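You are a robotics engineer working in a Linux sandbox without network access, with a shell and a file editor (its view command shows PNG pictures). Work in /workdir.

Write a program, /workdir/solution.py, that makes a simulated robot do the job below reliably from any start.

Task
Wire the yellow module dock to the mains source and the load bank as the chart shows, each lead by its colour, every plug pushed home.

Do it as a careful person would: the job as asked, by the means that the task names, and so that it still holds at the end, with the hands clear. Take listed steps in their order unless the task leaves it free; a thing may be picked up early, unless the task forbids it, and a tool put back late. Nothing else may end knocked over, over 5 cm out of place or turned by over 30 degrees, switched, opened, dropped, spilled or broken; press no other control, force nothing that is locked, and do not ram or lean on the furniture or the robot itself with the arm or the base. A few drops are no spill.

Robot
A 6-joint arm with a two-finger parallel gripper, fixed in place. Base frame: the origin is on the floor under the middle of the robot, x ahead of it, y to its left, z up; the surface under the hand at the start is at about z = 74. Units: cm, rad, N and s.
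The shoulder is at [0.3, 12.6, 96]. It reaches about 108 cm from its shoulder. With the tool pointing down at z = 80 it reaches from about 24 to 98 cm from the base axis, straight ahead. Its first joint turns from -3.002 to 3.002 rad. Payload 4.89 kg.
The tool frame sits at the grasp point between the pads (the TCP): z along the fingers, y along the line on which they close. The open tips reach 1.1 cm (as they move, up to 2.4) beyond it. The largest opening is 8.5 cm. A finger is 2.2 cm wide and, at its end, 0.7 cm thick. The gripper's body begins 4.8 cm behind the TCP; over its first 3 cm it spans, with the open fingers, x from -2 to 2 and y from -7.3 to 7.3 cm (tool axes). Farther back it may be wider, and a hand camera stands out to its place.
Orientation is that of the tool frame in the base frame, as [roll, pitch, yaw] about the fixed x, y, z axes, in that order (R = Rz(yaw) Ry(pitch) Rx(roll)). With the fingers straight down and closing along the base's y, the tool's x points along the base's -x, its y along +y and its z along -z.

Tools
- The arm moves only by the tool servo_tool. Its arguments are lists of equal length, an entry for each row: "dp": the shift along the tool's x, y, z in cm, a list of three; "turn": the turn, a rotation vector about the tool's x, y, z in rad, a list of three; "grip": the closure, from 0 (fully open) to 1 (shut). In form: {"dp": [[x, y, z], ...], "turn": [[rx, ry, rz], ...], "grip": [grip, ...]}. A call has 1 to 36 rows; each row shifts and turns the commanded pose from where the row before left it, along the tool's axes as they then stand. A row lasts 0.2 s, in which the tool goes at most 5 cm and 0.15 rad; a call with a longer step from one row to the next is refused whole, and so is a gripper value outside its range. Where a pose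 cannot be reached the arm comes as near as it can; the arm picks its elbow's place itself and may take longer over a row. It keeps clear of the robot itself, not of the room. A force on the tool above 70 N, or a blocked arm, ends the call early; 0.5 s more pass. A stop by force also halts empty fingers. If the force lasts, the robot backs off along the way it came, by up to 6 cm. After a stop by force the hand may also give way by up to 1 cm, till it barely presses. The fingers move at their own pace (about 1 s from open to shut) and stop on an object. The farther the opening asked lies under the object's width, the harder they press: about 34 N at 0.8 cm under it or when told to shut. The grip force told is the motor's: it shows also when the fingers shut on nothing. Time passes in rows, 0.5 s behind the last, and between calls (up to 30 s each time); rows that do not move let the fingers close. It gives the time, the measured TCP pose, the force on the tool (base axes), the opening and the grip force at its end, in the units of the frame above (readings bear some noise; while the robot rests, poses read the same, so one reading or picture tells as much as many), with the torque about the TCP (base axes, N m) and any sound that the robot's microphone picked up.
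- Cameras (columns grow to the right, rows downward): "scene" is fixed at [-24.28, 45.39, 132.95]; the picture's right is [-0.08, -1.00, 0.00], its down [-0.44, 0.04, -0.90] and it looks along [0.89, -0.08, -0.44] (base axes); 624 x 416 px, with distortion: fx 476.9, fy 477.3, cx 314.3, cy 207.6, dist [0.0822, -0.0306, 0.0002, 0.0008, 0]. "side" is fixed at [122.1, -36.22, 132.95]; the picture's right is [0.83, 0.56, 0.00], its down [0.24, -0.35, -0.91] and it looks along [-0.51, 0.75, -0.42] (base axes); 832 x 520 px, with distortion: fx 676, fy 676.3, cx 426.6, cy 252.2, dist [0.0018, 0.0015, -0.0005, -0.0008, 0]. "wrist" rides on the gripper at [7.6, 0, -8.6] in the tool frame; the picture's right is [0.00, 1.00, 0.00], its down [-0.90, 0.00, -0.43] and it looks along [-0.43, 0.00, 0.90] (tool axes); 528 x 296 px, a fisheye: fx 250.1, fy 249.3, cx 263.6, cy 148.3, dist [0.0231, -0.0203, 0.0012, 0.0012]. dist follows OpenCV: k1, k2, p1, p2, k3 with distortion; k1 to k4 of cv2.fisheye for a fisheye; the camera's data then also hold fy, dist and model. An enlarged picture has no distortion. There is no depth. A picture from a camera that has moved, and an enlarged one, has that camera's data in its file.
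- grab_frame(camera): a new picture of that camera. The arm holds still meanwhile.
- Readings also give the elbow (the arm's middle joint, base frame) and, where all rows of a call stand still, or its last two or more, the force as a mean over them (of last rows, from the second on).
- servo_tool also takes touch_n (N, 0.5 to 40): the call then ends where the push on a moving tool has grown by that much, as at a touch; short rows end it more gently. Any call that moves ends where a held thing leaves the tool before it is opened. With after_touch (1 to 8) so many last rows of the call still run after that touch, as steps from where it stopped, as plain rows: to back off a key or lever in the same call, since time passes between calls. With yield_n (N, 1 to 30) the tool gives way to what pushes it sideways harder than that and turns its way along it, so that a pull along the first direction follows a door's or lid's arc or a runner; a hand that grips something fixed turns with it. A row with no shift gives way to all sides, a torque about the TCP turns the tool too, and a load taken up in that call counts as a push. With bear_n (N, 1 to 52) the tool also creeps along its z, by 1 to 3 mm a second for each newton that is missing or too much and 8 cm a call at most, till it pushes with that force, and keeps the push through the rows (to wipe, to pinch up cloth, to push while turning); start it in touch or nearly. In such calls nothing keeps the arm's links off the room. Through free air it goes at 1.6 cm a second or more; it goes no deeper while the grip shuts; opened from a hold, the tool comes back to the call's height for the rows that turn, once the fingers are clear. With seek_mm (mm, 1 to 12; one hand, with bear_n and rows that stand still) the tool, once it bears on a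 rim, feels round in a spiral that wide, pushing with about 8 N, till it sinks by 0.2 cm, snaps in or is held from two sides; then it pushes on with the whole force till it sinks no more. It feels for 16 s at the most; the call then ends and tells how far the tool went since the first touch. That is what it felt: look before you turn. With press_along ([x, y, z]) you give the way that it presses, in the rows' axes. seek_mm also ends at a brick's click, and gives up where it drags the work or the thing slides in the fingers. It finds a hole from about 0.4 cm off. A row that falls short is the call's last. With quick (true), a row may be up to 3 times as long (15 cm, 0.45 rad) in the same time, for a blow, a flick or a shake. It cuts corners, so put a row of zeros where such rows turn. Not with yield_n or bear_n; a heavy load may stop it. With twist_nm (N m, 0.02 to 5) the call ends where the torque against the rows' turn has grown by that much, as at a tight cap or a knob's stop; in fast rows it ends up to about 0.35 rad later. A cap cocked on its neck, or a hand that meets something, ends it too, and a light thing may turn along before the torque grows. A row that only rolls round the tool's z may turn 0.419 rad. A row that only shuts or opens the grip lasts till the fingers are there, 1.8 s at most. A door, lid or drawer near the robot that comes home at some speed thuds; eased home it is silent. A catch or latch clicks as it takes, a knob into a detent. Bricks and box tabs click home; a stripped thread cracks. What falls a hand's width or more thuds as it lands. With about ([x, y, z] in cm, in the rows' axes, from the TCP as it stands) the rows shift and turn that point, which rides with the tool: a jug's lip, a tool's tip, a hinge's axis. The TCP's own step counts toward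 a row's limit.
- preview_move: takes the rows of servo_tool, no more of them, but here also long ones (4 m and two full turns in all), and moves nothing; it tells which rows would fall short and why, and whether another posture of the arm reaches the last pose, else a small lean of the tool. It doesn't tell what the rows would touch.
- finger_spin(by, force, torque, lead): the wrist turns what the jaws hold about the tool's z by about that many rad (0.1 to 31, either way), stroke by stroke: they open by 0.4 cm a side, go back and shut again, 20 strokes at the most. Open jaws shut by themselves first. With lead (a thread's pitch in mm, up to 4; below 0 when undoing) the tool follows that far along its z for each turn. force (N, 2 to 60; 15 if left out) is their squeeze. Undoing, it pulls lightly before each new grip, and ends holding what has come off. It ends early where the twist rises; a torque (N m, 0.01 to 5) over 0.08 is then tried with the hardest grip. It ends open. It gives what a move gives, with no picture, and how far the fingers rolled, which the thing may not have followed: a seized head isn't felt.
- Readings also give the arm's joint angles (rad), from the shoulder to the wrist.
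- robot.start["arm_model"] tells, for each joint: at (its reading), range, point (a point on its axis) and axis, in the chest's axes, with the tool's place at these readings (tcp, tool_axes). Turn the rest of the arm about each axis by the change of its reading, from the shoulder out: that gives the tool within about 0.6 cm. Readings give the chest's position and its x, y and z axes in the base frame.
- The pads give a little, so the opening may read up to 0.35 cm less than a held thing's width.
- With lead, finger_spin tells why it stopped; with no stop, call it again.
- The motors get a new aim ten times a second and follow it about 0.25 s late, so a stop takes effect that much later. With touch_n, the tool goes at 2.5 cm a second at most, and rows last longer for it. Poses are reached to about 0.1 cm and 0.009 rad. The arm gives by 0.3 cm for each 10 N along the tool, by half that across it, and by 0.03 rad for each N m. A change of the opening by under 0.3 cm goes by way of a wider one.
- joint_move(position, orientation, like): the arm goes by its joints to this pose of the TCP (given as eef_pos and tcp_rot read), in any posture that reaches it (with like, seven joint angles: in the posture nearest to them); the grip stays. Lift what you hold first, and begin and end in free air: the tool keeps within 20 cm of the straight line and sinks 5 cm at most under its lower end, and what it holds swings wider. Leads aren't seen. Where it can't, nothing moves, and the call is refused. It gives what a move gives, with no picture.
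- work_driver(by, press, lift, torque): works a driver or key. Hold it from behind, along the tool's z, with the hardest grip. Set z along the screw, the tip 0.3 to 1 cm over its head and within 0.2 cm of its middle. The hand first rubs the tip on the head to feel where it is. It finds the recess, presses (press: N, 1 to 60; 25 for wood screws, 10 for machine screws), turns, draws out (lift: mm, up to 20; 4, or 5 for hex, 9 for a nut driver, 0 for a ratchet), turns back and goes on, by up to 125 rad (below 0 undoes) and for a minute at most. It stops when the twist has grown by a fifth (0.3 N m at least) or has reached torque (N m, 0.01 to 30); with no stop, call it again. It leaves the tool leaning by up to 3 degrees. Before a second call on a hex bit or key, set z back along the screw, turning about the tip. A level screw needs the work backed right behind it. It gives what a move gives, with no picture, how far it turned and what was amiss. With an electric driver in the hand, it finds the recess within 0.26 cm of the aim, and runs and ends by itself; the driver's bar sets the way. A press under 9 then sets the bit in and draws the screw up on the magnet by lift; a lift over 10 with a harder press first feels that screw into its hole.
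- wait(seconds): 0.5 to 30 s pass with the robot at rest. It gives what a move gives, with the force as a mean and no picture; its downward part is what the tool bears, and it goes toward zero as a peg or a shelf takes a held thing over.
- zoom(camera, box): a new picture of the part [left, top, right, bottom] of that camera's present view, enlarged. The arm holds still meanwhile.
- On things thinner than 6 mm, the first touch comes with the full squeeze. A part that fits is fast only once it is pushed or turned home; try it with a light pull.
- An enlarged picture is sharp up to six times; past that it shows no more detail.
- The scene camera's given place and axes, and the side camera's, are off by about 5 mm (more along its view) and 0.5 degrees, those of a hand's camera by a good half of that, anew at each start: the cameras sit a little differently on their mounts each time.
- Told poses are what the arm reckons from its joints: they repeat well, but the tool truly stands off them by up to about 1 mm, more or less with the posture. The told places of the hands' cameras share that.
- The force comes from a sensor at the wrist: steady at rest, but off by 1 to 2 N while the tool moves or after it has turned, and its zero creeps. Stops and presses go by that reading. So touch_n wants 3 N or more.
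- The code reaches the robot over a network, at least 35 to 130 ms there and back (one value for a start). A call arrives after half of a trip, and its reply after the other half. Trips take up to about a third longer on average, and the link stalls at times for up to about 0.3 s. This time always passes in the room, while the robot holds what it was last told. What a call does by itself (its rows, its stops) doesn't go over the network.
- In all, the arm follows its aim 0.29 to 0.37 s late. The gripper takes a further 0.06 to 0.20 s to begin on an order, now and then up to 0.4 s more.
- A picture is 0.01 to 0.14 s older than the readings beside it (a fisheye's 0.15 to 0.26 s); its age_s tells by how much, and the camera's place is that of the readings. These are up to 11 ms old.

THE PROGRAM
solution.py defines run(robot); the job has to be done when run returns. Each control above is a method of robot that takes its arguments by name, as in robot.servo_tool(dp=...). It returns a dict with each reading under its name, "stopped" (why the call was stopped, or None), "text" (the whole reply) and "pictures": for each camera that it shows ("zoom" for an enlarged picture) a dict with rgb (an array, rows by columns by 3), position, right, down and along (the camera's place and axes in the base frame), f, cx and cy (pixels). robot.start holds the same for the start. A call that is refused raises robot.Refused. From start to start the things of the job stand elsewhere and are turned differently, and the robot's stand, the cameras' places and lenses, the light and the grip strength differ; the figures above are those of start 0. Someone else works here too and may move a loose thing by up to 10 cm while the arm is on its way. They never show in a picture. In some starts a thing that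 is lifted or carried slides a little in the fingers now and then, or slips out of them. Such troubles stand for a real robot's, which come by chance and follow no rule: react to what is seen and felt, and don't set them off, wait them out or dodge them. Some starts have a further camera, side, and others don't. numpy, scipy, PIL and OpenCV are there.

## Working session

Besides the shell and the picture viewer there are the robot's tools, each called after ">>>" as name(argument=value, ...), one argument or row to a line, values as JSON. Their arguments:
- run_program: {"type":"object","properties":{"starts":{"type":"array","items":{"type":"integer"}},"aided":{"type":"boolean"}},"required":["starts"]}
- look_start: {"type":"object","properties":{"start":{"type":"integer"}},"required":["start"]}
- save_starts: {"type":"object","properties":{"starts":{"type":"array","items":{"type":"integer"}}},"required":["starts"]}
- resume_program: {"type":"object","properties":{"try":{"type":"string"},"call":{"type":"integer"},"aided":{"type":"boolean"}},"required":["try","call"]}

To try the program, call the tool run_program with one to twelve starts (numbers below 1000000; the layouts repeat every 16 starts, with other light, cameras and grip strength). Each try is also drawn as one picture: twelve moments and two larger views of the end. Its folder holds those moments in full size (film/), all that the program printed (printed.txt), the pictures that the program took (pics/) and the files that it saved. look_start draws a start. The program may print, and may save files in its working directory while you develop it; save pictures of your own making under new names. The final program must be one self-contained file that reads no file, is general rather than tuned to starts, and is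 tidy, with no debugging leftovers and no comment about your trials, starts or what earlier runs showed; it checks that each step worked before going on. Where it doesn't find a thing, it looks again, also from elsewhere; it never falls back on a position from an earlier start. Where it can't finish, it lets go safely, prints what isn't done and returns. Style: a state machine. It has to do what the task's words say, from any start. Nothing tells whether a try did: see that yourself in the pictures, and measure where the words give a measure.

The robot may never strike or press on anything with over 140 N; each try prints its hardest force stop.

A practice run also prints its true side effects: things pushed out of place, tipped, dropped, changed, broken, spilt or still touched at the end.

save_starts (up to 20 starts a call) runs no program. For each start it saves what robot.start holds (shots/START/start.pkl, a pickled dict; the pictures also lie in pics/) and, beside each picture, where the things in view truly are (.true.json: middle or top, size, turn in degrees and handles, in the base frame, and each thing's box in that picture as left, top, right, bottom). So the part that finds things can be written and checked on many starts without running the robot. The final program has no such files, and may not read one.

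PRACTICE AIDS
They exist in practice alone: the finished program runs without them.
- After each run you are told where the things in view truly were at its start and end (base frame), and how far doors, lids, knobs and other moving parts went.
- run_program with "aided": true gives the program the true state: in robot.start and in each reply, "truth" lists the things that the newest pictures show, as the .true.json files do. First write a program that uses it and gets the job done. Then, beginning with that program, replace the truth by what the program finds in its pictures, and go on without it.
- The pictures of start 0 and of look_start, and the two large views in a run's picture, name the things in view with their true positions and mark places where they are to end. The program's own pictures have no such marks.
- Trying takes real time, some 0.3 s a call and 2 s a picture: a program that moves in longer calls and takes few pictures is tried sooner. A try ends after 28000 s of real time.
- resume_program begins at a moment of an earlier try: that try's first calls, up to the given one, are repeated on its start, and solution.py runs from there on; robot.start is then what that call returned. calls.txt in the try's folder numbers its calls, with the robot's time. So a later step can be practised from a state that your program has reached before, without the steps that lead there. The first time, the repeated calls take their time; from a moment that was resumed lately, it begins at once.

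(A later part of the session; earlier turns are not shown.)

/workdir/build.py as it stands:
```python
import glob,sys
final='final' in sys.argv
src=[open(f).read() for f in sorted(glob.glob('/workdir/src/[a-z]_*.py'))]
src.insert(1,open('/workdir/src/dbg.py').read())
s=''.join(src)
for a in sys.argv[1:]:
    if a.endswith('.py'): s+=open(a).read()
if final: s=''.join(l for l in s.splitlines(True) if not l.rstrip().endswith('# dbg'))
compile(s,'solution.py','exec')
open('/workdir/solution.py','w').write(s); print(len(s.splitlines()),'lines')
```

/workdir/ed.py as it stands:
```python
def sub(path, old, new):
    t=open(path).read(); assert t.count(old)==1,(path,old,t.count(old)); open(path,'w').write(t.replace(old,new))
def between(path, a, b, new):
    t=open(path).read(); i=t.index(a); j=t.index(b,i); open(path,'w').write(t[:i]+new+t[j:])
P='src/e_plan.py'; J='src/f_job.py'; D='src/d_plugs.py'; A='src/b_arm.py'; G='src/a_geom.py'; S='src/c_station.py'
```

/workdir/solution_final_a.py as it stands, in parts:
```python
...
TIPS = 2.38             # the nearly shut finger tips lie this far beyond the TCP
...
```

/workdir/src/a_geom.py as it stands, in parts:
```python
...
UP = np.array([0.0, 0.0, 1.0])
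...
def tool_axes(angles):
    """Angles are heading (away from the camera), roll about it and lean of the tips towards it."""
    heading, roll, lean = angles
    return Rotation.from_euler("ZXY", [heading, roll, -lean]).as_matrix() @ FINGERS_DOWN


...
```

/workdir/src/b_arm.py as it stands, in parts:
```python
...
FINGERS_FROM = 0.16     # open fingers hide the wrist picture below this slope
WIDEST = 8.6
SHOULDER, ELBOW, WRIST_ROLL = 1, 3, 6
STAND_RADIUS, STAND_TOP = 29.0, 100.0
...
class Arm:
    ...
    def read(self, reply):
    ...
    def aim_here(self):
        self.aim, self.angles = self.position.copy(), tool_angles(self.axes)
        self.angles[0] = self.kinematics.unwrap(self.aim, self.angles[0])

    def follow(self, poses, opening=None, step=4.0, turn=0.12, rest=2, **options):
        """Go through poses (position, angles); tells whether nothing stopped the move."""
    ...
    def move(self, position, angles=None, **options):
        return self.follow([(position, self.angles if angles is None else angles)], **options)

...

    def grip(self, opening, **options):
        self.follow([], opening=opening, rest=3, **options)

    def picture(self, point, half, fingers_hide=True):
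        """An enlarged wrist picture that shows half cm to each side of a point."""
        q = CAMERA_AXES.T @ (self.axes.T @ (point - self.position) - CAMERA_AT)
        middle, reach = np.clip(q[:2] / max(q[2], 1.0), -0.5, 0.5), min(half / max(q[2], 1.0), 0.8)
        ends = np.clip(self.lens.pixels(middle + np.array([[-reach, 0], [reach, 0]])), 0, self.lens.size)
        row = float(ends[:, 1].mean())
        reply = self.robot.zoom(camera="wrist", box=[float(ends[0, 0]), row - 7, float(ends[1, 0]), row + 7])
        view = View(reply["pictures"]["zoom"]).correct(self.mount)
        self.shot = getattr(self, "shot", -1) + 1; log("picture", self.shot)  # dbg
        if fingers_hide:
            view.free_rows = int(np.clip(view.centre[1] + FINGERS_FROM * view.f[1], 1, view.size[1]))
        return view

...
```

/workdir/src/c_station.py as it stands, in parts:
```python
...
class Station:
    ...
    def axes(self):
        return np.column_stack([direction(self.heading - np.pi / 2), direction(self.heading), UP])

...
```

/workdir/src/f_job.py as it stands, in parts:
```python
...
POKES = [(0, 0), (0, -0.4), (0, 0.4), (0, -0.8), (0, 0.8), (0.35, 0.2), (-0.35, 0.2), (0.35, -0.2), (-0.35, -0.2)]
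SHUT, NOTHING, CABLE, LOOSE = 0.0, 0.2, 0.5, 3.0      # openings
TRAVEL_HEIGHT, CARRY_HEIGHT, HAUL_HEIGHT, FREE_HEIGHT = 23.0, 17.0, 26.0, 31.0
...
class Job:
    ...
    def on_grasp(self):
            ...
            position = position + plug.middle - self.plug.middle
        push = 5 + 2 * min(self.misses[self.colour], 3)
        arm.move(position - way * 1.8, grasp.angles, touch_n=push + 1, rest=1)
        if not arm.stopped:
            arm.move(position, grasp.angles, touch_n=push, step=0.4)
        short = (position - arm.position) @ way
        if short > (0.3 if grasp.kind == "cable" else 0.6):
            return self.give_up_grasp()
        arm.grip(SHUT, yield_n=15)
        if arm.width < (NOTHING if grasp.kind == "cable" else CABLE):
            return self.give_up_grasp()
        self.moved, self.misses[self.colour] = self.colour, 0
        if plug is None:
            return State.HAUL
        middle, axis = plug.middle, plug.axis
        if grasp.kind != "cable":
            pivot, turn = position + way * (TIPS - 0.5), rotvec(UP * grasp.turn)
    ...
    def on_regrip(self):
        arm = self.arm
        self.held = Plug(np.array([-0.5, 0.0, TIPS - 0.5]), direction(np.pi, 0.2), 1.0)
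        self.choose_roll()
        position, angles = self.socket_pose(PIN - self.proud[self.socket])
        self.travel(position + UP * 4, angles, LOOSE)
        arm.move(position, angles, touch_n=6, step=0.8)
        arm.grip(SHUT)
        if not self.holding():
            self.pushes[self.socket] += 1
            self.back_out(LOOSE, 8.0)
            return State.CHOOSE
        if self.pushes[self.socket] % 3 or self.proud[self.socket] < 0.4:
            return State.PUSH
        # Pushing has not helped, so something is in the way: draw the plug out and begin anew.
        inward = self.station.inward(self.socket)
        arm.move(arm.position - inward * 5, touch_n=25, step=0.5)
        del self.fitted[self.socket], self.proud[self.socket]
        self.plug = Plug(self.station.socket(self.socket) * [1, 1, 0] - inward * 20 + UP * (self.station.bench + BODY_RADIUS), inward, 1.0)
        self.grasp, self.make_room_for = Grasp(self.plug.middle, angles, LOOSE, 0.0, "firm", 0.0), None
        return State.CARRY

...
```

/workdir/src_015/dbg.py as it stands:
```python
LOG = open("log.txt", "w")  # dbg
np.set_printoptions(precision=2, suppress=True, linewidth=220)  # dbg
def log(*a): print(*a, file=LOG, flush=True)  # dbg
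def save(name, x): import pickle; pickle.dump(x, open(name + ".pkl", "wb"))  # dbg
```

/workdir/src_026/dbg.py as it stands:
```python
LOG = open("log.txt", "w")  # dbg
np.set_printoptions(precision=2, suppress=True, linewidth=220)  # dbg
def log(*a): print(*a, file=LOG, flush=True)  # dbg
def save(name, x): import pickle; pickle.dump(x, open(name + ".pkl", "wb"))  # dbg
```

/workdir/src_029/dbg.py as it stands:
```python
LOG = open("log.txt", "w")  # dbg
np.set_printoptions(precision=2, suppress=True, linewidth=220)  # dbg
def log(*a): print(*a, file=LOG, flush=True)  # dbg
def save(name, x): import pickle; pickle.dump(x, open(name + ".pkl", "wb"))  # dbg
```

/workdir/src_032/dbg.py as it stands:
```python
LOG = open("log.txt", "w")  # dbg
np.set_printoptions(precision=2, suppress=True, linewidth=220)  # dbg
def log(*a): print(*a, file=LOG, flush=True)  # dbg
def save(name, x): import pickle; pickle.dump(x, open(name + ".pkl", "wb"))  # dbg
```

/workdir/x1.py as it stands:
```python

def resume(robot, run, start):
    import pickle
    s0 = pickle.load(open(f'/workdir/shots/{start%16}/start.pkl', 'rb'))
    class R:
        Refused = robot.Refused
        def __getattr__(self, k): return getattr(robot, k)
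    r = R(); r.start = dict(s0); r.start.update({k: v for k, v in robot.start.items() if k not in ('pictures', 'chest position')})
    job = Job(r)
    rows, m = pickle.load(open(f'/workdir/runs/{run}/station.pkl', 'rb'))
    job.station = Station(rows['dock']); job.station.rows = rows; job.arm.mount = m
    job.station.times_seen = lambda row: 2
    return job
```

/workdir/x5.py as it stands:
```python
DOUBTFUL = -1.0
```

```bash
cd /workdir && python3 summ.py 036 | cut -c1-260 | grep -v "REG" | head -50; grep -h "^pushed\|^check" runs/036_start60/log.txt | tail -30 | cut -c1-90
```

```text
# 036_start60 All ten plugs are home. | cycles 21
 2 red (source, W) INS>GRA>CAR>ENT>PUS [ -5.67 -15.6 0.78] [ 0.98 -0.2 0. ] 1.00 firm [-0.98 0.06 0.1 ] o3.2 t0.00 c0.05  |hov fit 1.00 | [0.54 0.06 0.01 0.07 0. ] fit 0.95 | -0.16 1.19 | depth 2.06 proud 0.01 fit 1.00 snap 
 6 green (dock, V) INS>GRA [-20.39 -18.71 0.81] [ 0.98 -0.19 0. ] 0.79 firm [-0.97 0. 0.1 ] o3.2 t0.00 c2.17  |hov fit 0.77 |  |  |  
 8 brown (load, +) INS>GRA>CAR>ENT>PUS [ 9.96 -8.07 0.83] [-0.94 0.35 0.01] 0.98 firm [2. 0. 0.21] o3.2 t0.00 c0.00  |hov fit 1.00 | [ 0.42 0.03 0.01 0.19 -0.01] fit 0.95 | -0.12 1.10 | depth 2.47 proud -0.01 fit 1.00 snap 
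# 036_start66 All ten plugs are home. | cycles 27
 2 yellow (source, U) INS>GRA>CAR>ENT>PUS [-10.55 -6.35 0.72] [0.97 0.25 0.01] 1.00 firm [-0.53 0.06 0.11] o2.3 t0.00 c1.37  |hov fit 1.00 | [0.5 0.02 0.01 0.06 0. ] fit 0.91 | -0.18 1.11 | depth 1.99 proud 0.08 fit 1.00 snap 
 5 yellow (dock, U) INS>GRA>SET [-10.37 -4.85 0.75] [1. 0.04 0.01] 0.90 firm [-0. -0. 0.4] o5.8 t0.75 c2.50 ('dock', 'W') |hov fit 1.00 |  |  |  
 6 yellow (dock, U) INS>GRA [-10.18 -4.89 0.68] [0.98 0.2 0.01] 0.93 firm [-0.03 -0.01 0.31] o4.8 t0.55 c3.22 ('dock', 'W') |hov fit 1.00 |  |  |  ['HARD passed its']
 7 red (dock, W) INS  |hov  |  |  |  
 8 red (dock, W) INS  |hov  |  |  |  
 9 red (dock, W) INS  |hov  |  |  |  
 10 red (dock, W) INS  |hov  |  |  |  
 16 red (dock, W) INS>GRA>CAR>SET [-7.03 -6.76 1.22] [ 0.7 0.67 -0.24] 0.94 firm [-0.1 0.29 0.15] o3.2 t0.00 c2.70  |hov fit 0.70 |  |  |  
# 036_start68 All ten plugs are home. | cycles 21
 1 yellow (source, U) INS>GRA [-8.81 -5.82 0.74] [1. 0.02 0. ] 1.00 firm [-0.01 -0. 0.3 ] o5.8 t0.75 c1.74  |hov fit 1.00 |  |  |  
# 036_start71 All ten plugs are home.
Times that a lead slipped out of the fingers: 1 | cycles 24
 5 green (source, V) INS>GRA>CAR>SET [ -9.91 -20.99 0.78] [ 0.99 -0.15 0.01] 1.00 firm [-0.94 0. 0.21] o3.2 t0.00 c1.02  |hov fit 0.76 |  |  |  
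 6 green (source, V) INS>GRA [-10.15 -20.55 0.8 ] [ 0.98 -0.18 0.01] 0.94 firm [-0.97 -0.06 0.21] o3.2 t0.00 c0.81  |hov fit 0.76 |  |  |  
 7 green (source, V) INS>GRA>CAR>SET [-10.15 -20.52 0.76] [ 0.98 -0.18 0.01] 0.93 firm [-0.67 -0. 0.21] o4.0 t0.30 c1.53  |hov fit 0.88 |  |  |  
 8 green (source, V) INS>GRA [-12.7 -18.38 0.78] [0.92 0.4 0.01] 0.87 firm [-0.38 0. 0.01] o3.2 t0.00 c0.80  |hov fit 0.85 |  |  |  
 13 blue (load, -) INS>GRA>CAR>ENT>PUS [ 13.73 -20.16 0.83] [-0.9 -0.44 0. ] 0.96 firm [ 2.81 -0.12 0. ] o3.2 t0.00 c0.58  |hov fit 0.91 | [ 0.07 -0.2 0. -0.04 -0.01] fit 0.69 [ 0.15 -0.15 0.01 -0.02 -0. ] fit 0.77 [ 0.12 -0.14 0.01 -0.03 -0. ] fit 0.89 | -0.0
check ('load', '-') proud 0.03 fit 1.00
check ('load', '+') proud 0.04 fit 1.00
check ('dock', '+') proud 0.06 fit 1.00
check ('dock', '-') proud 0.07 fit 1.00
check ('dock', 'U') proud 0.07 fit 0.86
check ('dock', 'V') proud 0.04 fit 1.00
check ('dock', 'W') proud 0.09 fit 1.00
check ('source', 'U') proud 0.09 fit 1.00
check ('source', 'V') proud 0.09 fit 1.00
check ('source', 'W') proud 0.09 fit 1.00
pushed red ('source', 'W') depth 2.05 proud 0.07 fit 1.00 
pushed green ('source', 'V') depth 2.34 proud 0.03 fit 1.00 
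pushed yellow ('source', 'U') depth 2.04 proud 0.08 fit 1.00 
pushed red ('dock', 'W') depth 2.11 proud 0.08 fit 1.00 
pushed green ('dock', 'V') depth 2.06 proud 0.01 fit 1.00 
pushed yellow ('dock', 'U') depth 1.99 proud 0.03 fit 0.69 
pushed blue ('dock', '-') depth 2.30 proud 0.04 fit 1.00 
pushed brown ('dock', '+') depth 2.11 proud 0.05 fit 1.00 
pushed brown ('load', '+') depth 2.05 proud 0.01 fit 1.00 
pushed blue ('load', '-') depth 2.09 proud 0.01 fit 1.00 
check ('load', '-') proud 0.04 fit 1.00
check ('load', '+') proud 0.04 fit 1.00
check ('dock', '+') proud 0.08 fit 1.00
check ('dock', '-') proud 0.08 fit 1.00
check ('dock', 'U') proud 0.08 fit 0.87
check ('dock', 'V') proud 0.07 fit 1.00
check ('dock', 'W') proud 0.08 fit 1.00
check ('source', 'U') proud 0.12 fit 1.00
check ('source', 'V') proud 0.09 fit 1.00
check ('source', 'W') proud 0.09 fit 1.00
```

```bash
cd /workdir && for f in $(grep -l "passed its" runs/0[0-3]*_start*/log.txt); do for n in $(grep -n "passed its" $f | cut -d: -f1); do echo "$f:$n"; head -$n $f | grep "^close\|^tow" | tail -1 | cut -c1-150; sed -n "${n}p" $f | cut -c1-150; done; done; awk '$2>455 && $2<470' runs/036_start66/calls.txt; ls runs/036_start66/pics | grep png | sed -n 63,67p
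```

```text
runs/012_start4/log.txt:338
close [-8.13 -5.43  0.74] [ 0.99 -0.1   0.04] fit 0.83 (array([-0.87,  0.3 ,  0.34]), 2.1, 3.71, False)
move 444.0 [ 61.99  36.4  102.62] [ 0.79  0.35 -0.1 ] err [-13.17   5.88  -8.53] F [ 14.6  13.9 -18.5] w 2.36 snap stopped in row 4: the force on the 
runs/012_start4/log.txt:340
close [-8.13 -5.43  0.74] [ 0.99 -0.1   0.04] fit 0.83 (array([-0.87,  0.3 ,  0.34]), 2.1, 3.71, False)
move 446.3 [ 43.65  32.82 101.77] [0.79 0.   0.42] err [ 5.28  9.89 -7.  ] F [  9.1  16.2 -18.6] w 1.96 snap stopped in row 4: the force on the tool p
runs/015_start11/log.txt:417
close [-1.94 -1.37  0.74] [0.98 0.22 0.01] fit 0.89 plug [ 0.19 -0.01  0.61] o4.8 t0.75 c3.30 wary 
move 644.8 [ 47.25  58.47 102.64] [ 0.79 -0.35 -0.1 ] err [ 9.67 -4.23 -8.22] F [  5.   -1.1 -19.9] w 2.2 snap stopped in row 6: the force on the tool
runs/015_start11/log.txt:419
close [-1.94 -1.37  0.74] [0.98 0.22 0.01] fit 0.89 plug [ 0.19 -0.01  0.61] o4.8 t0.75 c3.30 wary 
move 647.1 [ 43.68  40.12 101.79] [0.79 0.   0.42] err [11.18 12.12 -7.91] F [  6.5   5.9 -22.1] w 2.56 snap stopped in row 4: the force on the tool p
runs/015_start11/log.txt:421
close [-1.94 -1.37  0.74] [0.98 0.22 0.01] fit 0.89 plug [ 0.19 -0.01  0.61] o4.8 t0.75 c3.30 wary 
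move 649.0 [ 62.02  43.69 102.64] [ 0.79  0.35 -0.1 ] err [-6.44  8.42 -8.54] F [  2.2   9.7 -22.4] w 2.76 snap stopped in row 4: the force on the too
runs/015_start11/log.txt:427
close [-1.94 -1.37  0.74] [0.98 0.22 0.01] fit 0.89 plug [ 0.19 -0.01  0.61] o4.8 t0.75 c3.30 wary 
move 653.0 [48.57 45.87 99.4 ] [ 0.79 -0.35 -0.1 ] err [ 5.98  5.52 -5.56] F [  5.3   8.  -24.1] w 2.44 snap stopped in row 4: the force on the tool p
runs/024_start22/log.txt:255
close [-14.97 -20.73   0.77] [-0.88 -0.48  0.01] fit 0.76 firm [2.86 0.   0.11] o3.2 t0.00 c2.32 
move 825.4 [38.76 38.92 76.94] [2.86 0.   0.11] err [ 0.01 -0.14  0.67] F [0.81 1.26 2.9 ] w 1.9 snap stopped in row 1: the force on the tool passed i
runs/036_start66/log.txt:293
close [-10.18  -4.89   0.68] [0.98 0.2  0.01] fit 0.93 firm [-0.03 -0.01  0.31] o4.8 t0.55 c3.22 ('dock', 'W')
move 464.8 [53.93 51.55 76.9 ] [-0.03 -0.01  0.31] err [-0.24  0.13  0.4 ] F [-28.35  10.53  31.29] w 0.0 snap stopped in row 2: the force on the tool
189 456.5 s servo_tool
190 459.2 s servo_tool
191 459.3 s zoom
192 461.1 s servo_tool
193 463.2 s servo_tool
194 464.8 s servo_tool
195 466.9 s servo_tool
220_zoom.png
222_zoom.png
226_zoom.png
235_zoom.png
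238_zoom.png
```

```bash
cd /workdir && cat > solution.py <<'E'
def run(robot):
    print(robot.start["eef_pos"], robot.start["grip_width"], robot.start["force"])
    robot.zoom(camera="wrist", box=[170, 130, 360, 296])
    robot.zoom(camera="scene", box=[180, 200, 340, 320])
    r = robot.servo_tool(dp=[[0,0,0]]*3, turn=[[0,0,0]]*3, grip=[1.0]*3, yield_n=15)
    print(r["text"])
    robot.zoom(camera="wrist", box=[170, 130, 360, 296])
    robot.zoom(camera="scene", box=[180, 200, 340, 320])
E
```

```text
(no output)
```

>>> resume_program(
  try="036_start66",
  call=193,
)

```text
start 66: the program ran to its end; ended at 466 s after 5 calls; force stops 0; side effects: lt yellow b is still touched; lt green cord is still touched; lt red cord is still touched; picture: runs/037_start66/film.png
truly, at the start (base frame, cm): yellow power lead middle [41.1, 60.0, 74.5]; yellow test plug middle [54.3, 49.9, 74.7], turned -120.0 degrees; yellow test plug middle [56.7, 53.4, 74.7], turned -121.0 degrees; green power lead middle [29.5, 59.8, 74.4]; green test plug middle [35.9, 43.2, 74.7], turned -156.0 degrees; green test plug middle [37.9, 46.8, 74.7], turned -157.0 degrees; red power lead middle [51.7, 56.2, 74.5]; red test plug middle [59.6, 41.9, 74.7], turned -147.0 degrees; red test plug middle [63.2, 44.3, 74.7], turned 33.0 degrees; brown power lead middle [76.1, 15.3, 74.3]; brown test plug middle [68.0, 30.0, 74.7], turned -159.0 degrees; brown test plug middle [72.0, 31.5, 74.7], turned -159.0 degrees; blue power lead middle [68.1, 23.5, 74.5]; blue test plug middle [55.6, 32.5, 74.7], turned 67.0 degrees; blue test plug middle [57.3, 36.5, 74.7], turned -114.0 degrees
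truly, at the end (base frame, cm): yellow power lead middle [38.1, 58.7, 76.1]; yellow test plug middle [37.4, 73.5, 81.8], turned -42.0 degrees; yellow test plug middle [56.8, 51.5, 75.2], turned -80.0 degrees; green power lead middle [43.0, 51.9, 77.6]; green test plug middle [60.2, 50.7, 86.4], turned -56.0 degrees; green test plug middle [41.3, 69.6, 81.8], turned 136.0 degrees; red power lead middle [42.0, 57.1, 75.6]; red test plug middle [45.2, 65.7, 81.8], turned -50.0 degrees; red test plug middle [63.3, 52.8, 75.0], turned -98.0 degrees; brown power lead middle [76.1, 15.3, 74.3]; brown test plug middle [68.0, 30.0, 74.7], turned -159.0 degrees; brown test plug middle [72.0, 31.5, 74.7], turned -159.0 degrees; blue power lead middle [68.1, 23.5, 74.5]; blue test plug middle [55.6, 32.5, 74.7], turned 67.0 degrees; blue test plug middle [57.3, 36.5, 74.7], turned -114.0 degrees; docked power module middle [81.9, 62.1, 84.2], turned -45.0 degrees
[53.9, 51.55, 76.89] 4.8 [0.1, 0.0, 0.3]
time_s: 465.4
eef_pos: [53.91, 51.53, 76.89]
tcp_rot: [-3.138, 0.306, 3.113]
force: [-2.0, -0.6, 0.8]
mean force: [-1.69, -0.52, 1.07]
wrist_torque: [0.03, -0.07, -0.02]
grip_width: 1.47
finger_force: 33.8
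joint angles: [0.7, 0.747, 0.0, 1.674, 2.649, 1.775, 0.705]
elbow: [27.6, 19.2, 127.2]
joints allow a turn about the tool's z of: [2.269, -3.665]
chest position: [-0.01, -0.0, 96.01]
chest axes: [[1.0, 0.0, 0.0001], [0.0, 1.0, 0.0], [-0.0001, 0.0, 1.0]]
```

```bash
cd /workdir; cp solution_final_a.py solution.py; ls runs | tail -4; ls runs/037_start66/pics; python3 - <<'E'
from PIL import Image
import glob
fs=sorted(glob.glob('/workdir/runs/037_start66/pics/*zoom.png'))
a=[Image.open(f).convert('RGB') for f in fs]
a=[i.resize((600,int(600*i.height/i.width))) for i in a]
m=Image.new('RGB',(1200,1200))
for k,i in enumerate(a): m.paste(i,((k%2)*600,(k//2)*600))
m.save('/workdir/pics/s66_close.png')
E
```

```text
036_start66
036_start68
036_start71
037_start66
231_zoom.json
231_zoom.png
232_zoom.json
232_zoom.png
234_zoom.json
234_zoom.png
235_zoom.json
235_zoom.png
```

View /workdir/pics/s66_close.png

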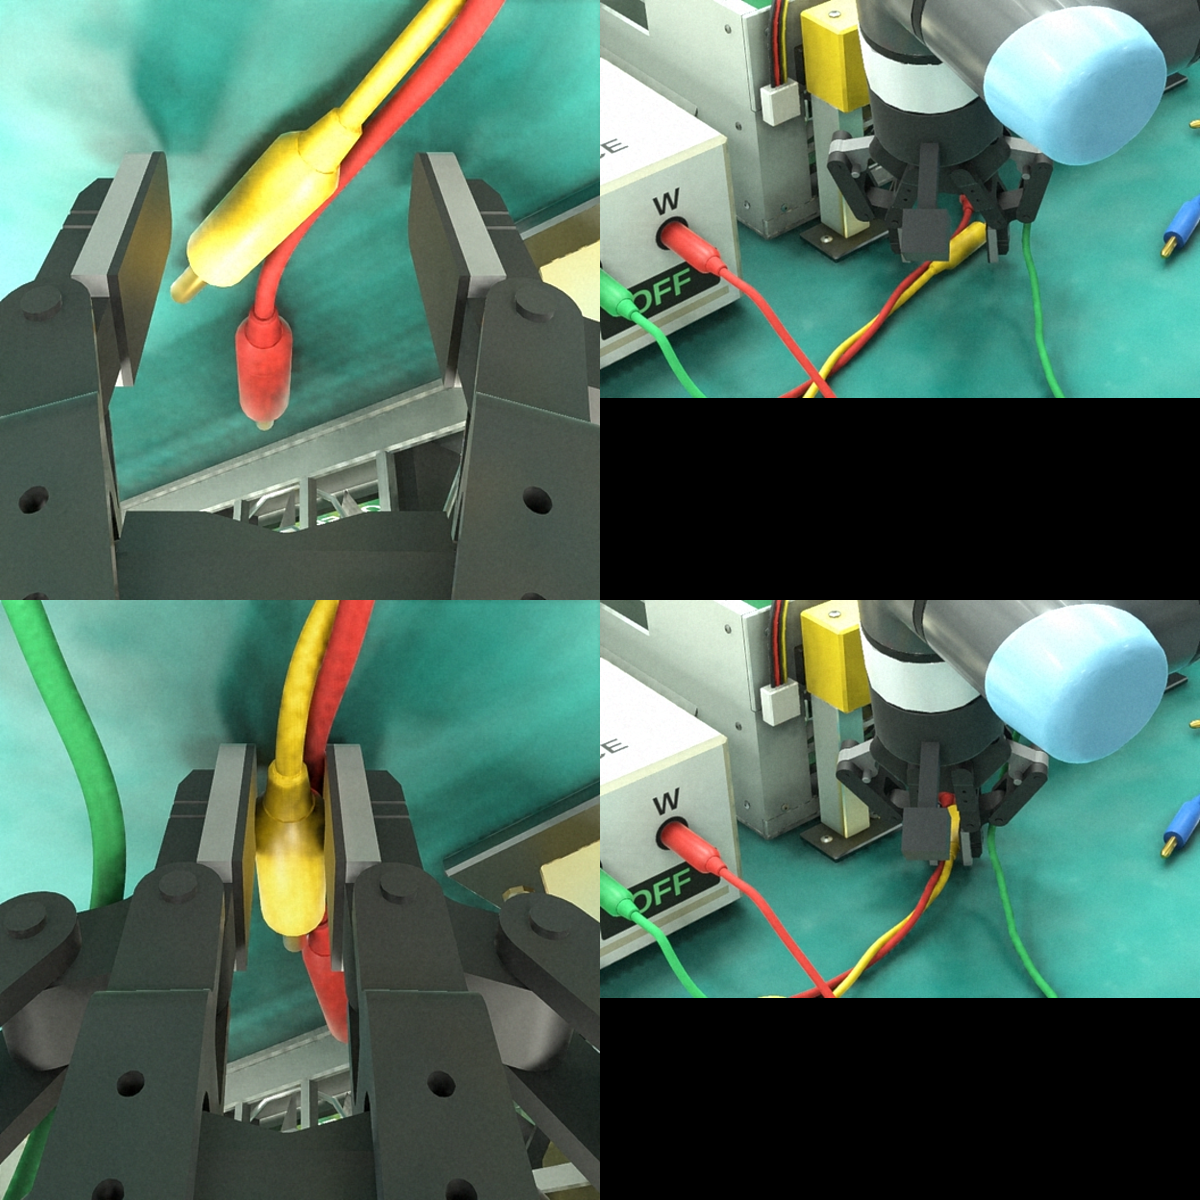

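```bash
cd /workdir && grep "^station" runs/036_start66/log.txt | cut -c1-300; grep -h "^station" runs/03[26]_start*/log.txt | sed -e 's/.*dock.: array(\[//' | awk -F, '{printf "%s ",$3}'; echo; grep -n -m1 -A12 "^close" runs/036_start66/log.txt | cut -c1-170; sed -n 28,38p runs/036_start66/calls.txt
```

```text
station {'dock': array([66.12, 47.18, 86.54,  0.78]), 'source': array([42.55, 70.83, 81.88,  0.78]), 'load': array([88.64, 24.57, 81.96,  0.78])} [ 0.03  0.23 -0.06 -0.    0.   -0.  ]
 86.43  86.46  86.5   86.4   86.44  86.44  86.5   86.33  86.45  86.47  86.56  86.45  86.4   86.54  86.51  86.4  
47:close [-1.16 -8.1   0.74] [ 0.98 -0.2   0.  ] fit 1.00 firm [-0.99  0.06  0.1 ] o3.2 t0.00 c0.09 
48--- GRASP red ('source', 'W')
49-move 62.2 [56.95 43.89 96.73] [-0.99  0.06  0.1 ] err [-0.01  0.05  0.01] F [ 0.4  -1.23  0.47] w 3.17  
50-
51-move 64.1 [58.22 43.25 84.82] [-0.99  0.06  0.1 ] err [-0.05 -0.08  0.03] F [ 0.64 -0.68  0.4 ] w 3.17  
52-move 66.8 [58.65 43.03 80.85] [-0.99  0.06  0.1 ] err [ 0.02  0.03 -0.05] F [0.01 0.11 0.24] w 3.17  
53-picture 14
54-hover [-0.04 -0.08  0.  ] 0.00 fit 1.00
55-move 68.6 [58.79 42.91 78.66] [-0.99  0.06  0.1 ] err [ 0.03 -0.08 -0.  ] F [ 0.   0.1 -0.1] w 3.17  
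56-move 70.7 [58.98 42.81 76.88] [-0.99  0.06  0.1 ] err [-0.05  0.03 -0.03] F [ 0.13 -0.17 -0.33] w 3.17  
57-move 72.4 [58.93 42.84 76.85] [-0.99  0.06  0.1 ] err [0. 0. 0.] F [-0.03  0.05  0.15] w 1.47  
58--- CARRY red ('source', 'W')
59-move 79.3 [35.56 56.11 88.67] [ 0.78  0.   -0.35] err [0.09 0.09 0.12] F [-0.45  2.07 -0.92] w 1.47  
28 49.8 s zoom
29 62.2 s servo_tool
30 64.1 s servo_tool
31 66.8 s servo_tool
32 66.8 s zoom
33 68.6 s servo_tool
34 70.7 s servo_tool
35 72.4 s servo_tool
36 79.3 s servo_tool
37 79.3 s zoom
38 81.0 s servo_tool
```

```bash
cd /workdir && cat > x4.py <<'E'

def run(robot):
    job = resume(robot, "036_start66", 66)
    arm = job.arm
    base, angles = arm.position.copy(), arm.angles.copy()
    for h in (1.1, 0.95, 0.8, 0.65, 0.5):
        arm.move(base + UP * h, angles, opening=3.2, touch_n=8, step=0.4)
        out = []
        for o in np.arange(2.8, -0.01, -0.4):
            t = arm.time
            arm.read(robot.servo_tool(dp=[[0, 0, 0]], turn=[[0, 0, 0]], grip=[float(min(1, 1 - o / WIDEST))], yield_n=15))
            out.append("%.1f:w%.2f F%.0f dz%.2f %.1fs%s" % (o, arm.width, np.linalg.norm(arm.force), arm.position[2] - base[2] - h, arm.time - t, "!" * bool(arm.stopped)))
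            if np.linalg.norm(arm.force) > 30 or arm.stopped: break
        print(h, " | ".join(out))
        arm.grip(3.2)
E
python3 build.py x1.py x4.py
```

```text
1638 lines
```

>>> resume_program(
  try="036_start66",
  call=34,
)

```text
start 66: the program ran to its end; ended at 140 s after 50 calls; force stops 0; side effects: none; picture: runs/038_start66/film.png
truly, at the start (base frame, cm): yellow power lead middle [41.1, 60.0, 74.5]; yellow test plug middle [54.3, 49.9, 74.7], turned -120.0 degrees; yellow test plug middle [56.7, 53.4, 74.7], turned -121.0 degrees; green power lead middle [29.5, 59.8, 74.4]; green test plug middle [35.9, 43.2, 74.7], turned -156.0 degrees; green test plug middle [37.9, 46.8, 74.7], turned -157.0 degrees; red power lead middle [51.7, 56.2, 74.5]; red test plug middle [59.6, 41.9, 74.7], turned -147.0 degrees; red test plug middle [63.2, 44.3, 74.7], turned 33.0 degrees; brown power lead middle [76.1, 15.3, 74.3]; brown test plug middle [68.0, 30.0, 74.7], turned -159.0 degrees; brown test plug middle [72.0, 31.5, 74.7], turned -159.0 degrees; blue power lead middle [68.1, 23.5, 74.5]; blue test plug middle [55.6, 32.5, 74.7], turned 67.0 degrees; blue test plug middle [57.3, 36.5, 74.7], turned -114.0 degrees
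truly, at the end (base frame, cm): yellow power lead middle [41.1, 60.0, 74.5]; yellow test plug middle [54.3, 49.9, 74.7], turned -120.0 degrees; yellow test plug middle [56.7, 53.4, 74.8], turned -119.0 degrees; green power lead middle [29.5, 59.8, 74.4]; green test plug middle [35.9, 43.2, 74.7], turned -156.0 degrees; green test plug middle [37.9, 46.8, 74.7], turned -157.0 degrees; red power lead middle [51.8, 56.2, 74.5]; red test plug middle [59.6, 41.9, 74.7], turned -147.0 degrees; red test plug middle [63.2, 44.3, 74.8], turned 33.0 degrees; brown power lead middle [76.1, 15.3, 74.3]; brown test plug middle [68.0, 30.0, 74.7], turned -159.0 degrees; brown test plug middle [72.0, 31.5, 74.7], turned -159.0 degrees; blue power lead middle [68.1, 23.5, 74.5]; blue test plug middle [55.6, 32.5, 74.7], turned 67.0 degrees; blue test plug middle [57.3, 36.5, 74.7], turned -114.0 degrees; docked power module middle [81.9, 62.1, 84.2], turned -45.0 degrees
1.1 2.8:w2.75 F0 dz0.07 1.5s | 2.4:w2.35 F0 dz0.07 1.5s | 2.0:w1.96 F0 dz0.07 1.5s | 1.6:w1.56 F0 dz0.07 1.5s | 1.2:w1.17 F0 dz0.07 1.5s | 0.8:w0.77 F0 dz0.07 1.5s | 0.4:w0.35 F0 dz0.07 1.5s | 0.0:w0.00 F1 dz0.10 0.9s
0.95 2.8:w2.79 F0 dz-0.07 1.0s | 2.4:w2.40 F0 dz-0.07 1.3s | 2.0:w2.00 F0 dz-0.07 1.1s | 1.6:w1.61 F0 dz-0.07 1.1s | 1.2:w1.21 F0 dz-0.07 1.1s | 0.8:w0.00 F6 dz0.20 1.1s | 0.4:w0.00 F7 dz0.20 0.9s | 0.0:w0.00 F6 dz0.20 5.7s
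0.8 2.8:w2.79 F0 dz-0.26 1.1s | 2.4:w2.40 F0 dz-0.25 1.0s | 2.0:w2.00 F0 dz-0.25 1.1s | 1.6:w1.61 F0 dz-0.25 1.1s | 1.2:w1.36 F0 dz-0.25 1.1s | 0.8:w1.36 F0 dz-0.25 1.0s | 0.4:w1.36 F0 dz-0.25 0.9s | 0.0:w1.36 F1 dz-0.25 0.9s
0.65 2.8:w2.75 F0 dz-0.01 1.5s | 2.4:w2.35 F0 dz-0.01 1.5s | 2.0:w2.00 F0 dz-0.01 1.5s | 1.6:w1.61 F0 dz-0.01 1.1s | 1.2:w1.32 F0 dz-0.01 1.4s | 0.8:w1.32 F0 dz-0.02 1.3s | 0.4:w1.32 F0 dz-0.02 1.1s | 0.0:w1.32 F0 dz-0.02 0.9s
0.5 2.8:w2.75 F1 dz-0.07 1.5s | 2.4:w2.35 F0 dz-0.07 1.0s | 2.0:w2.00 F0 dz-0.06 1.5s | 1.6:w1.61 F0 dz-0.07 1.5s | 1.2:w1.41 F0 dz-0.06 1.5s | 0.8:w1.41 F0 dz-0.07 1.1s | 0.4:w1.41 F0 dz-0.07 1.5s | 0.0:w1.41 F0 dz-0.07 0.9s
```

```bash
cd /workdir && python3 - <<'E'
from ed import *
sub(A,'''    def picture(self, point, half''','''    def close(self):
        """Shut the fingers in small steps and give way, lest they strike what they ride up on."""
        grips = np.linspace(1 - self.opening / WIDEST, 1, int(self.opening / CLOSING_STEP) + 1)[1:].tolist()
        still = [[0.0, 0.0, 0.0]] * len(grips)
        self.opening = 0.0
        self.read(self.robot.servo_tool(dp=still, turn=still, grip=grips, yield_n=15))
        log("move", self.time, self.aim, self.angles, "closed", self.position - self.aim, "F", self.force, "w", self.width, self.heard, (self.stopped or "")[:50])  # dbg
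        self.aim_here()

    def picture(self, point, half''')
sub(A,'WIDEST = 8.6\n','WIDEST, CLOSING_STEP = 8.6, 0.35\n')
E
cat > x4.py <<'E'

def run(robot):
    job = resume(robot, "036_start66", 66)
    arm = job.arm
    base, angles = arm.position.copy(), arm.angles.copy()
    tips = base + arm.axes[:, 2] * TIPS
    for turn, lean, hs in [(0.0, 0.1, (0.9, 0.8, 0.7)), (0.55, 0.31, (1.1, 0.95, 0.8, 0.65, 0.5, 0.35))]:
        a = np.array([angles[0] + turn, 0.0, lean])
        for h in hs:
            p = tips + UP * h - tool_axes(a)[:, 2] * TIPS
            arm.move(p + UP * 1.5, a, opening=4.8 if turn else 3.2, step=1.0)
            arm.move(p, a, touch_n=8, step=0.4)
            t, z = arm.time, arm.position[2]
            arm.close()
            print(turn, h, "w%.2f F%.0f dz%.2f %.1fs" % (arm.width, np.linalg.norm(arm.force), arm.position[2] - z, arm.time - t), arm.stopped)
            if arm.stopped: return
            arm.grip(4.8 if turn else 3.2)
E
python3 build.py x1.py x4.py
```

```text
1649 lines
```

>>> resume_program(
  try="036_start66",
  call=34,
)

```text
start 66: the program ran to its end; ended at 187 s after 36 calls; force stops 0; side effects: none; picture: runs/039_start66/film.png
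truly, at the start (base frame, cm): yellow power lead middle [41.1, 60.0, 74.5]; yellow test plug middle [54.3, 49.9, 74.7], turned -120.0 degrees; yellow test plug middle [56.7, 53.4, 74.7], turned -121.0 degrees; green power lead middle [29.5, 59.8, 74.4]; green test plug middle [35.9, 43.2, 74.7], turned -156.0 degrees; green test plug middle [37.9, 46.8, 74.7], turned -157.0 degrees; red power lead middle [51.7, 56.2, 74.5]; red test plug middle [59.6, 41.9, 74.7], turned -147.0 degrees; red test plug middle [63.2, 44.3, 74.7], turned 33.0 degrees; brown power lead middle [76.1, 15.3, 74.3]; brown test plug middle [68.0, 30.0, 74.7], turned -159.0 degrees; brown test plug middle [72.0, 31.5, 74.7], turned -159.0 degrees; blue power lead middle [68.1, 23.5, 74.5]; blue test plug middle [55.6, 32.5, 74.7], turned 67.0 degrees; blue test plug middle [57.3, 36.5, 74.7], turned -114.0 degrees
truly, at the end (base frame, cm): yellow power lead middle [41.0, 60.2, 74.5]; yellow test plug middle [54.3, 49.9, 74.8], turned -121.0 degrees; yellow test plug middle [56.3, 53.6, 74.8], turned -118.0 degrees; green power lead middle [29.5, 59.8, 74.4]; green test plug middle [35.9, 43.2, 74.7], turned -152.0 degrees; green test plug middle [37.9, 46.8, 74.8], turned -157.0 degrees; red power lead middle [51.7, 55.6, 74.5]; red test plug middle [60.5, 41.5, 74.7], turned -136.0 degrees; red test plug middle [63.2, 44.3, 74.8], turned 34.0 degrees; brown power lead middle [76.1, 15.3, 74.3]; brown test plug middle [68.0, 30.0, 74.7], turned -159.0 degrees; brown test plug middle [72.0, 31.5, 74.7], turned -159.0 degrees; blue power lead middle [68.1, 23.5, 74.5]; blue test plug middle [55.6, 32.5, 74.7], turned 67.0 degrees; blue test plug middle [57.3, 36.5, 74.7], turned -114.0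 degrees; docked power module middle [81.9, 62.1, 84.2], turned -45.0 degrees
0.0 0.9 w0.00 F3 dz0.27 3.0s None
0.0 0.8 w0.64 F4 dz0.18 7.3s None
0.0 0.7 w0.00 F3 dz0.40 3.5s None
0.55 1.1 w0.24 F3 dz0.18 12.9s None
0.55 0.95 w0.00 F5 dz0.31 9.2s None
0.55 0.8 w0.00 F6 dz0.44 8.1s None
0.55 0.65 w0.20 F7 dz0.48 8.6s None
0.55 0.5 w0.00 F10 dz0.71 8.3s None
0.55 0.35 w0.00 F7 dz0.82 4.5s None
```

```bash
cd /workdir && python3 - <<'E'
from ed import *
sub(J,'arm.grip(SHUT, yield_n=15)','arm.close()')
sub(J,'arm.grip(SHUT)','arm.close()')
sub(J,'SHUT, NOTHING, CABLE, LOOSE = 0.0, 0.2, 0.5, 3.0      # openings','NOTHING, CABLE, LOOSE = 0.2, 0.5, 3.0     # openings')
sub(A,'''    def grip(self, opening, **options):
        self.follow([], opening=opening, rest=3, **options)
''','''    def open(self, opening):
        self.follow([], opening=opening, rest=3)
'''.replace('def open(','def release('))
t=open(J).read(); print(t.count('arm.grip(')); open(J,'w').write(t.replace('arm.grip(','arm.release('))
E
grep -n "SHUT\|\.grip(\|release(" src/*.py; python3 build.py x5.py
```

```text
3
src/b_arm.py:141:    def release(self, opening):
src/f_job.py:78:            self.arm.release(LOOSE)
src/f_job.py:118:        self.arm.release(opening)
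src/f_job.py:459:            arm.release(LOOSE)
1620 lines
```

>>> run_program(
  starts=[66,71,50],
)

```text
start 66: the program ran to its end; ended at 1208 s after 536 calls; force stops 0; side effects: none; picture: runs/040_start66/film.png
truly, at the start (base frame, cm): yellow power lead middle [41.1, 60.0, 74.5]; yellow test plug middle [54.3, 49.9, 74.7], turned -120.0 degrees; yellow test plug middle [56.7, 53.4, 74.7], turned -121.0 degrees; green power lead middle [29.5, 59.8, 74.4]; green test plug middle [35.9, 43.2, 74.7], turned -156.0 degrees; green test plug middle [37.9, 46.8, 74.7], turned -157.0 degrees; red power lead middle [51.7, 56.2, 74.5]; red test plug middle [59.6, 41.9, 74.7], turned -147.0 degrees; red test plug middle [63.2, 44.3, 74.7], turned 33.0 degrees; brown power lead middle [76.1, 15.3, 74.3]; brown test plug middle [68.0, 30.0, 74.7], turned -159.0 degrees; brown test plug middle [72.0, 31.5, 74.7], turned -159.0 degrees; blue power lead middle [68.1, 23.5, 74.5]; blue test plug middle [55.6, 32.5, 74.7], turned 67.0 degrees; blue test plug middle [57.3, 36.5, 74.7], turned -114.0 degrees
truly, at the end (base frame, cm): yellow power lead middle [38.8, 55.9, 79.8]; yellow test plug middle [37.4, 73.5, 81.8], turned -46.0 degrees; yellow test plug middle [56.3, 54.6, 86.4], turned -45.0 degrees; green power lead middle [41.2, 50.1, 79.3]; green test plug middle [60.2, 50.7, 86.4], turned -46.0 degrees; green test plug middle [41.3, 69.6, 81.8], turned -46.0 degrees; red power lead middle [48.5, 49.9, 81.2]; red test plug middle [45.2, 65.7, 81.8], turned 138.0 degrees; red test plug middle [64.1, 46.8, 86.4], turned -66.0 degrees; brown power lead middle [70.0, 21.8, 80.3]; brown test plug middle [69.6, 41.3, 86.4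], turned -48.0 degrees; brown test plug middle [89.4, 21.5, 81.8], turned 130.0 degrees; blue power lead middle [68.7, 22.2, 80.4]; blue test plug middle [73.5, 37.4, 86.4], turned -45.0 degrees; blue test plug middle [85.5, 25.4, 81.8], turned 133.0 degrees
All ten plugs are home.

start 71: the program ran to its end; ended at 1424 s after 592 calls; force stops 0; side effects: none; picture: runs/040_start71/film.png
truly, at the start (base frame, cm): yellow power lead middle [51.4, 55.7, 74.3]; yellow test plug middle [60.2, 42.6, 74.7], turned -155.0 degrees; yellow test plug middle [64.1, 44.4, 74.7], turned -158.0 degrees; green power lead middle [36.3, 47.7, 74.3]; green test plug middle [44.4, 33.0, 74.7], turned -144.0 degrees; green test plug middle [47.9, 35.6, 74.7], turned -144.0 degrees; red power lead middle [46.3, 43.8, 74.3]; red test plug middle [55.5, 29.5, 74.7], turned -132.0 degrees; red test plug middle [58.3, 32.8, 74.7], turned 49.0 degrees; brown power lead middle [77.9, 13.7, 74.6]; brown test plug middle [72.2, 29.2, 74.7], turned -159.0 degrees; brown test plug middle [76.8, 30.7, 74.7], turned -168.0 degrees; blue power lead middle [79.8, 12.5, 74.5]; blue test plug middle [63.3, 15.7, 74.7], turned -113.0 degrees; blue test plug middle [64.7, 19.9, 74.7], turned -110.0 degrees
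truly, at the end (base frame, cm): yellow power lead middle [42.9, 52.9, 80.7]; yellow test plug middle [40.9, 69.9, 81.8], turned 137.0 degrees; yellow test plug middle [59.8, 51.0, 86.4], turned -45.0 degrees; green power lead middle [45.4, 47.5, 80.5]; green test plug middle [44.8, 66.0, 81.8], turned -43.0 degrees; green test plug middle [63.7, 47.2, 86.4], turned -45.0 degrees; red power lead middle [49.0, 43.0, 81.6]; red test plug middle [67.6, 43.3, 86.4], turned -45.0 degrees; red test plug middle [48.7, 62.1, 81.8], turned 133.0 degrees; brown power lead middle [81.4, 20.3, 81.6]; brown test plug middle [73.1, 37.7, 86.4], turned 134.0 degrees; brown test plug middle [92.9, 17.9, 81.8], turned 135.0 degrees; blue power lead middle [83.0, 20.4, 79.5]; blue test plug middle [77.0, 33.9, 86.4], turned -45.0 degrees; blue test plug middle [89.0, 21.9, 81.8], turned 135.0 degrees
All ten plugs are home.
Times that a lead slipped out of the fingers: 3

start 50: the program ran to its end; ended at 1345 s after 545 calls; force stops 0; side effects: none; picture: runs/040_start50/film.png
truly, at the start (base frame, cm): yellow power lead middle [41.1, 60.0, 74.5]; yellow test plug middle [54.3, 49.9, 74.7], turned -120.0 degrees; yellow test plug middle [56.7, 53.4, 74.7], turned -121.0 degrees; green power lead middle [29.5, 59.8, 74.4]; green test plug middle [35.9, 43.2, 74.7], turned -156.0 degrees; green test plug middle [37.9, 46.8, 74.7], turned -157.0 degrees; red power lead middle [51.7, 56.2, 74.5]; red test plug middle [59.6, 41.9, 74.7], turned -147.0 degrees; red test plug middle [63.2, 44.3, 74.7], turned 33.0 degrees; brown power lead middle [76.1, 15.3, 74.3]; brown test plug middle [68.0, 30.0, 74.7], turned -159.0 degrees; brown test plug middle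 [72.0, 31.5, 74.7], turned -159.0 degrees; blue power lead middle [68.1, 23.5, 74.5]; blue test plug middle [55.6, 32.5, 74.7], turned 67.0 degrees; blue test plug middle [57.3, 36.5, 74.7], turned -114.0 degrees
truly, at the end (base frame, cm): yellow power lead middle [40.1, 58.0, 79.8]; yellow test plug middle [37.4, 73.5, 81.8], turned -44.0 degrees; yellow test plug middle [56.3, 54.6, 86.4], turned -46.0 degrees; green power lead middle [43.7, 48.5, 79.7]; green test plug middle [60.2, 50.7, 86.4], turned 139.0 degrees; green test plug middle [41.3, 69.6, 81.8], turned 136.0 degrees; red power lead middle [45.7, 53.8, 81.3]; red test plug middle [45.2, 65.7, 81.8], turned -64.0 degrees; red test plug middle [64.1, 46.8, 86.4], turned -45.0 degrees; brown power lead middle [70.0, 21.9, 80.3]; brown test plug middle [69.6, 41.3, 86.4], turned -45.0 degrees; brown test plug middle [89.4, 21.5, 81.8], turned 125.0 degrees; blue power lead middle [68.7, 22.1, 80.4]; blue test plug middle [73.5, 37.4, 86.4], turned -45.0 degrees; blue test plug middle [85.5, 25.4, 81.8], turned 129.0 degrees
All ten plugs are home.
Times that a lead slipped out of the fingers: 1
```

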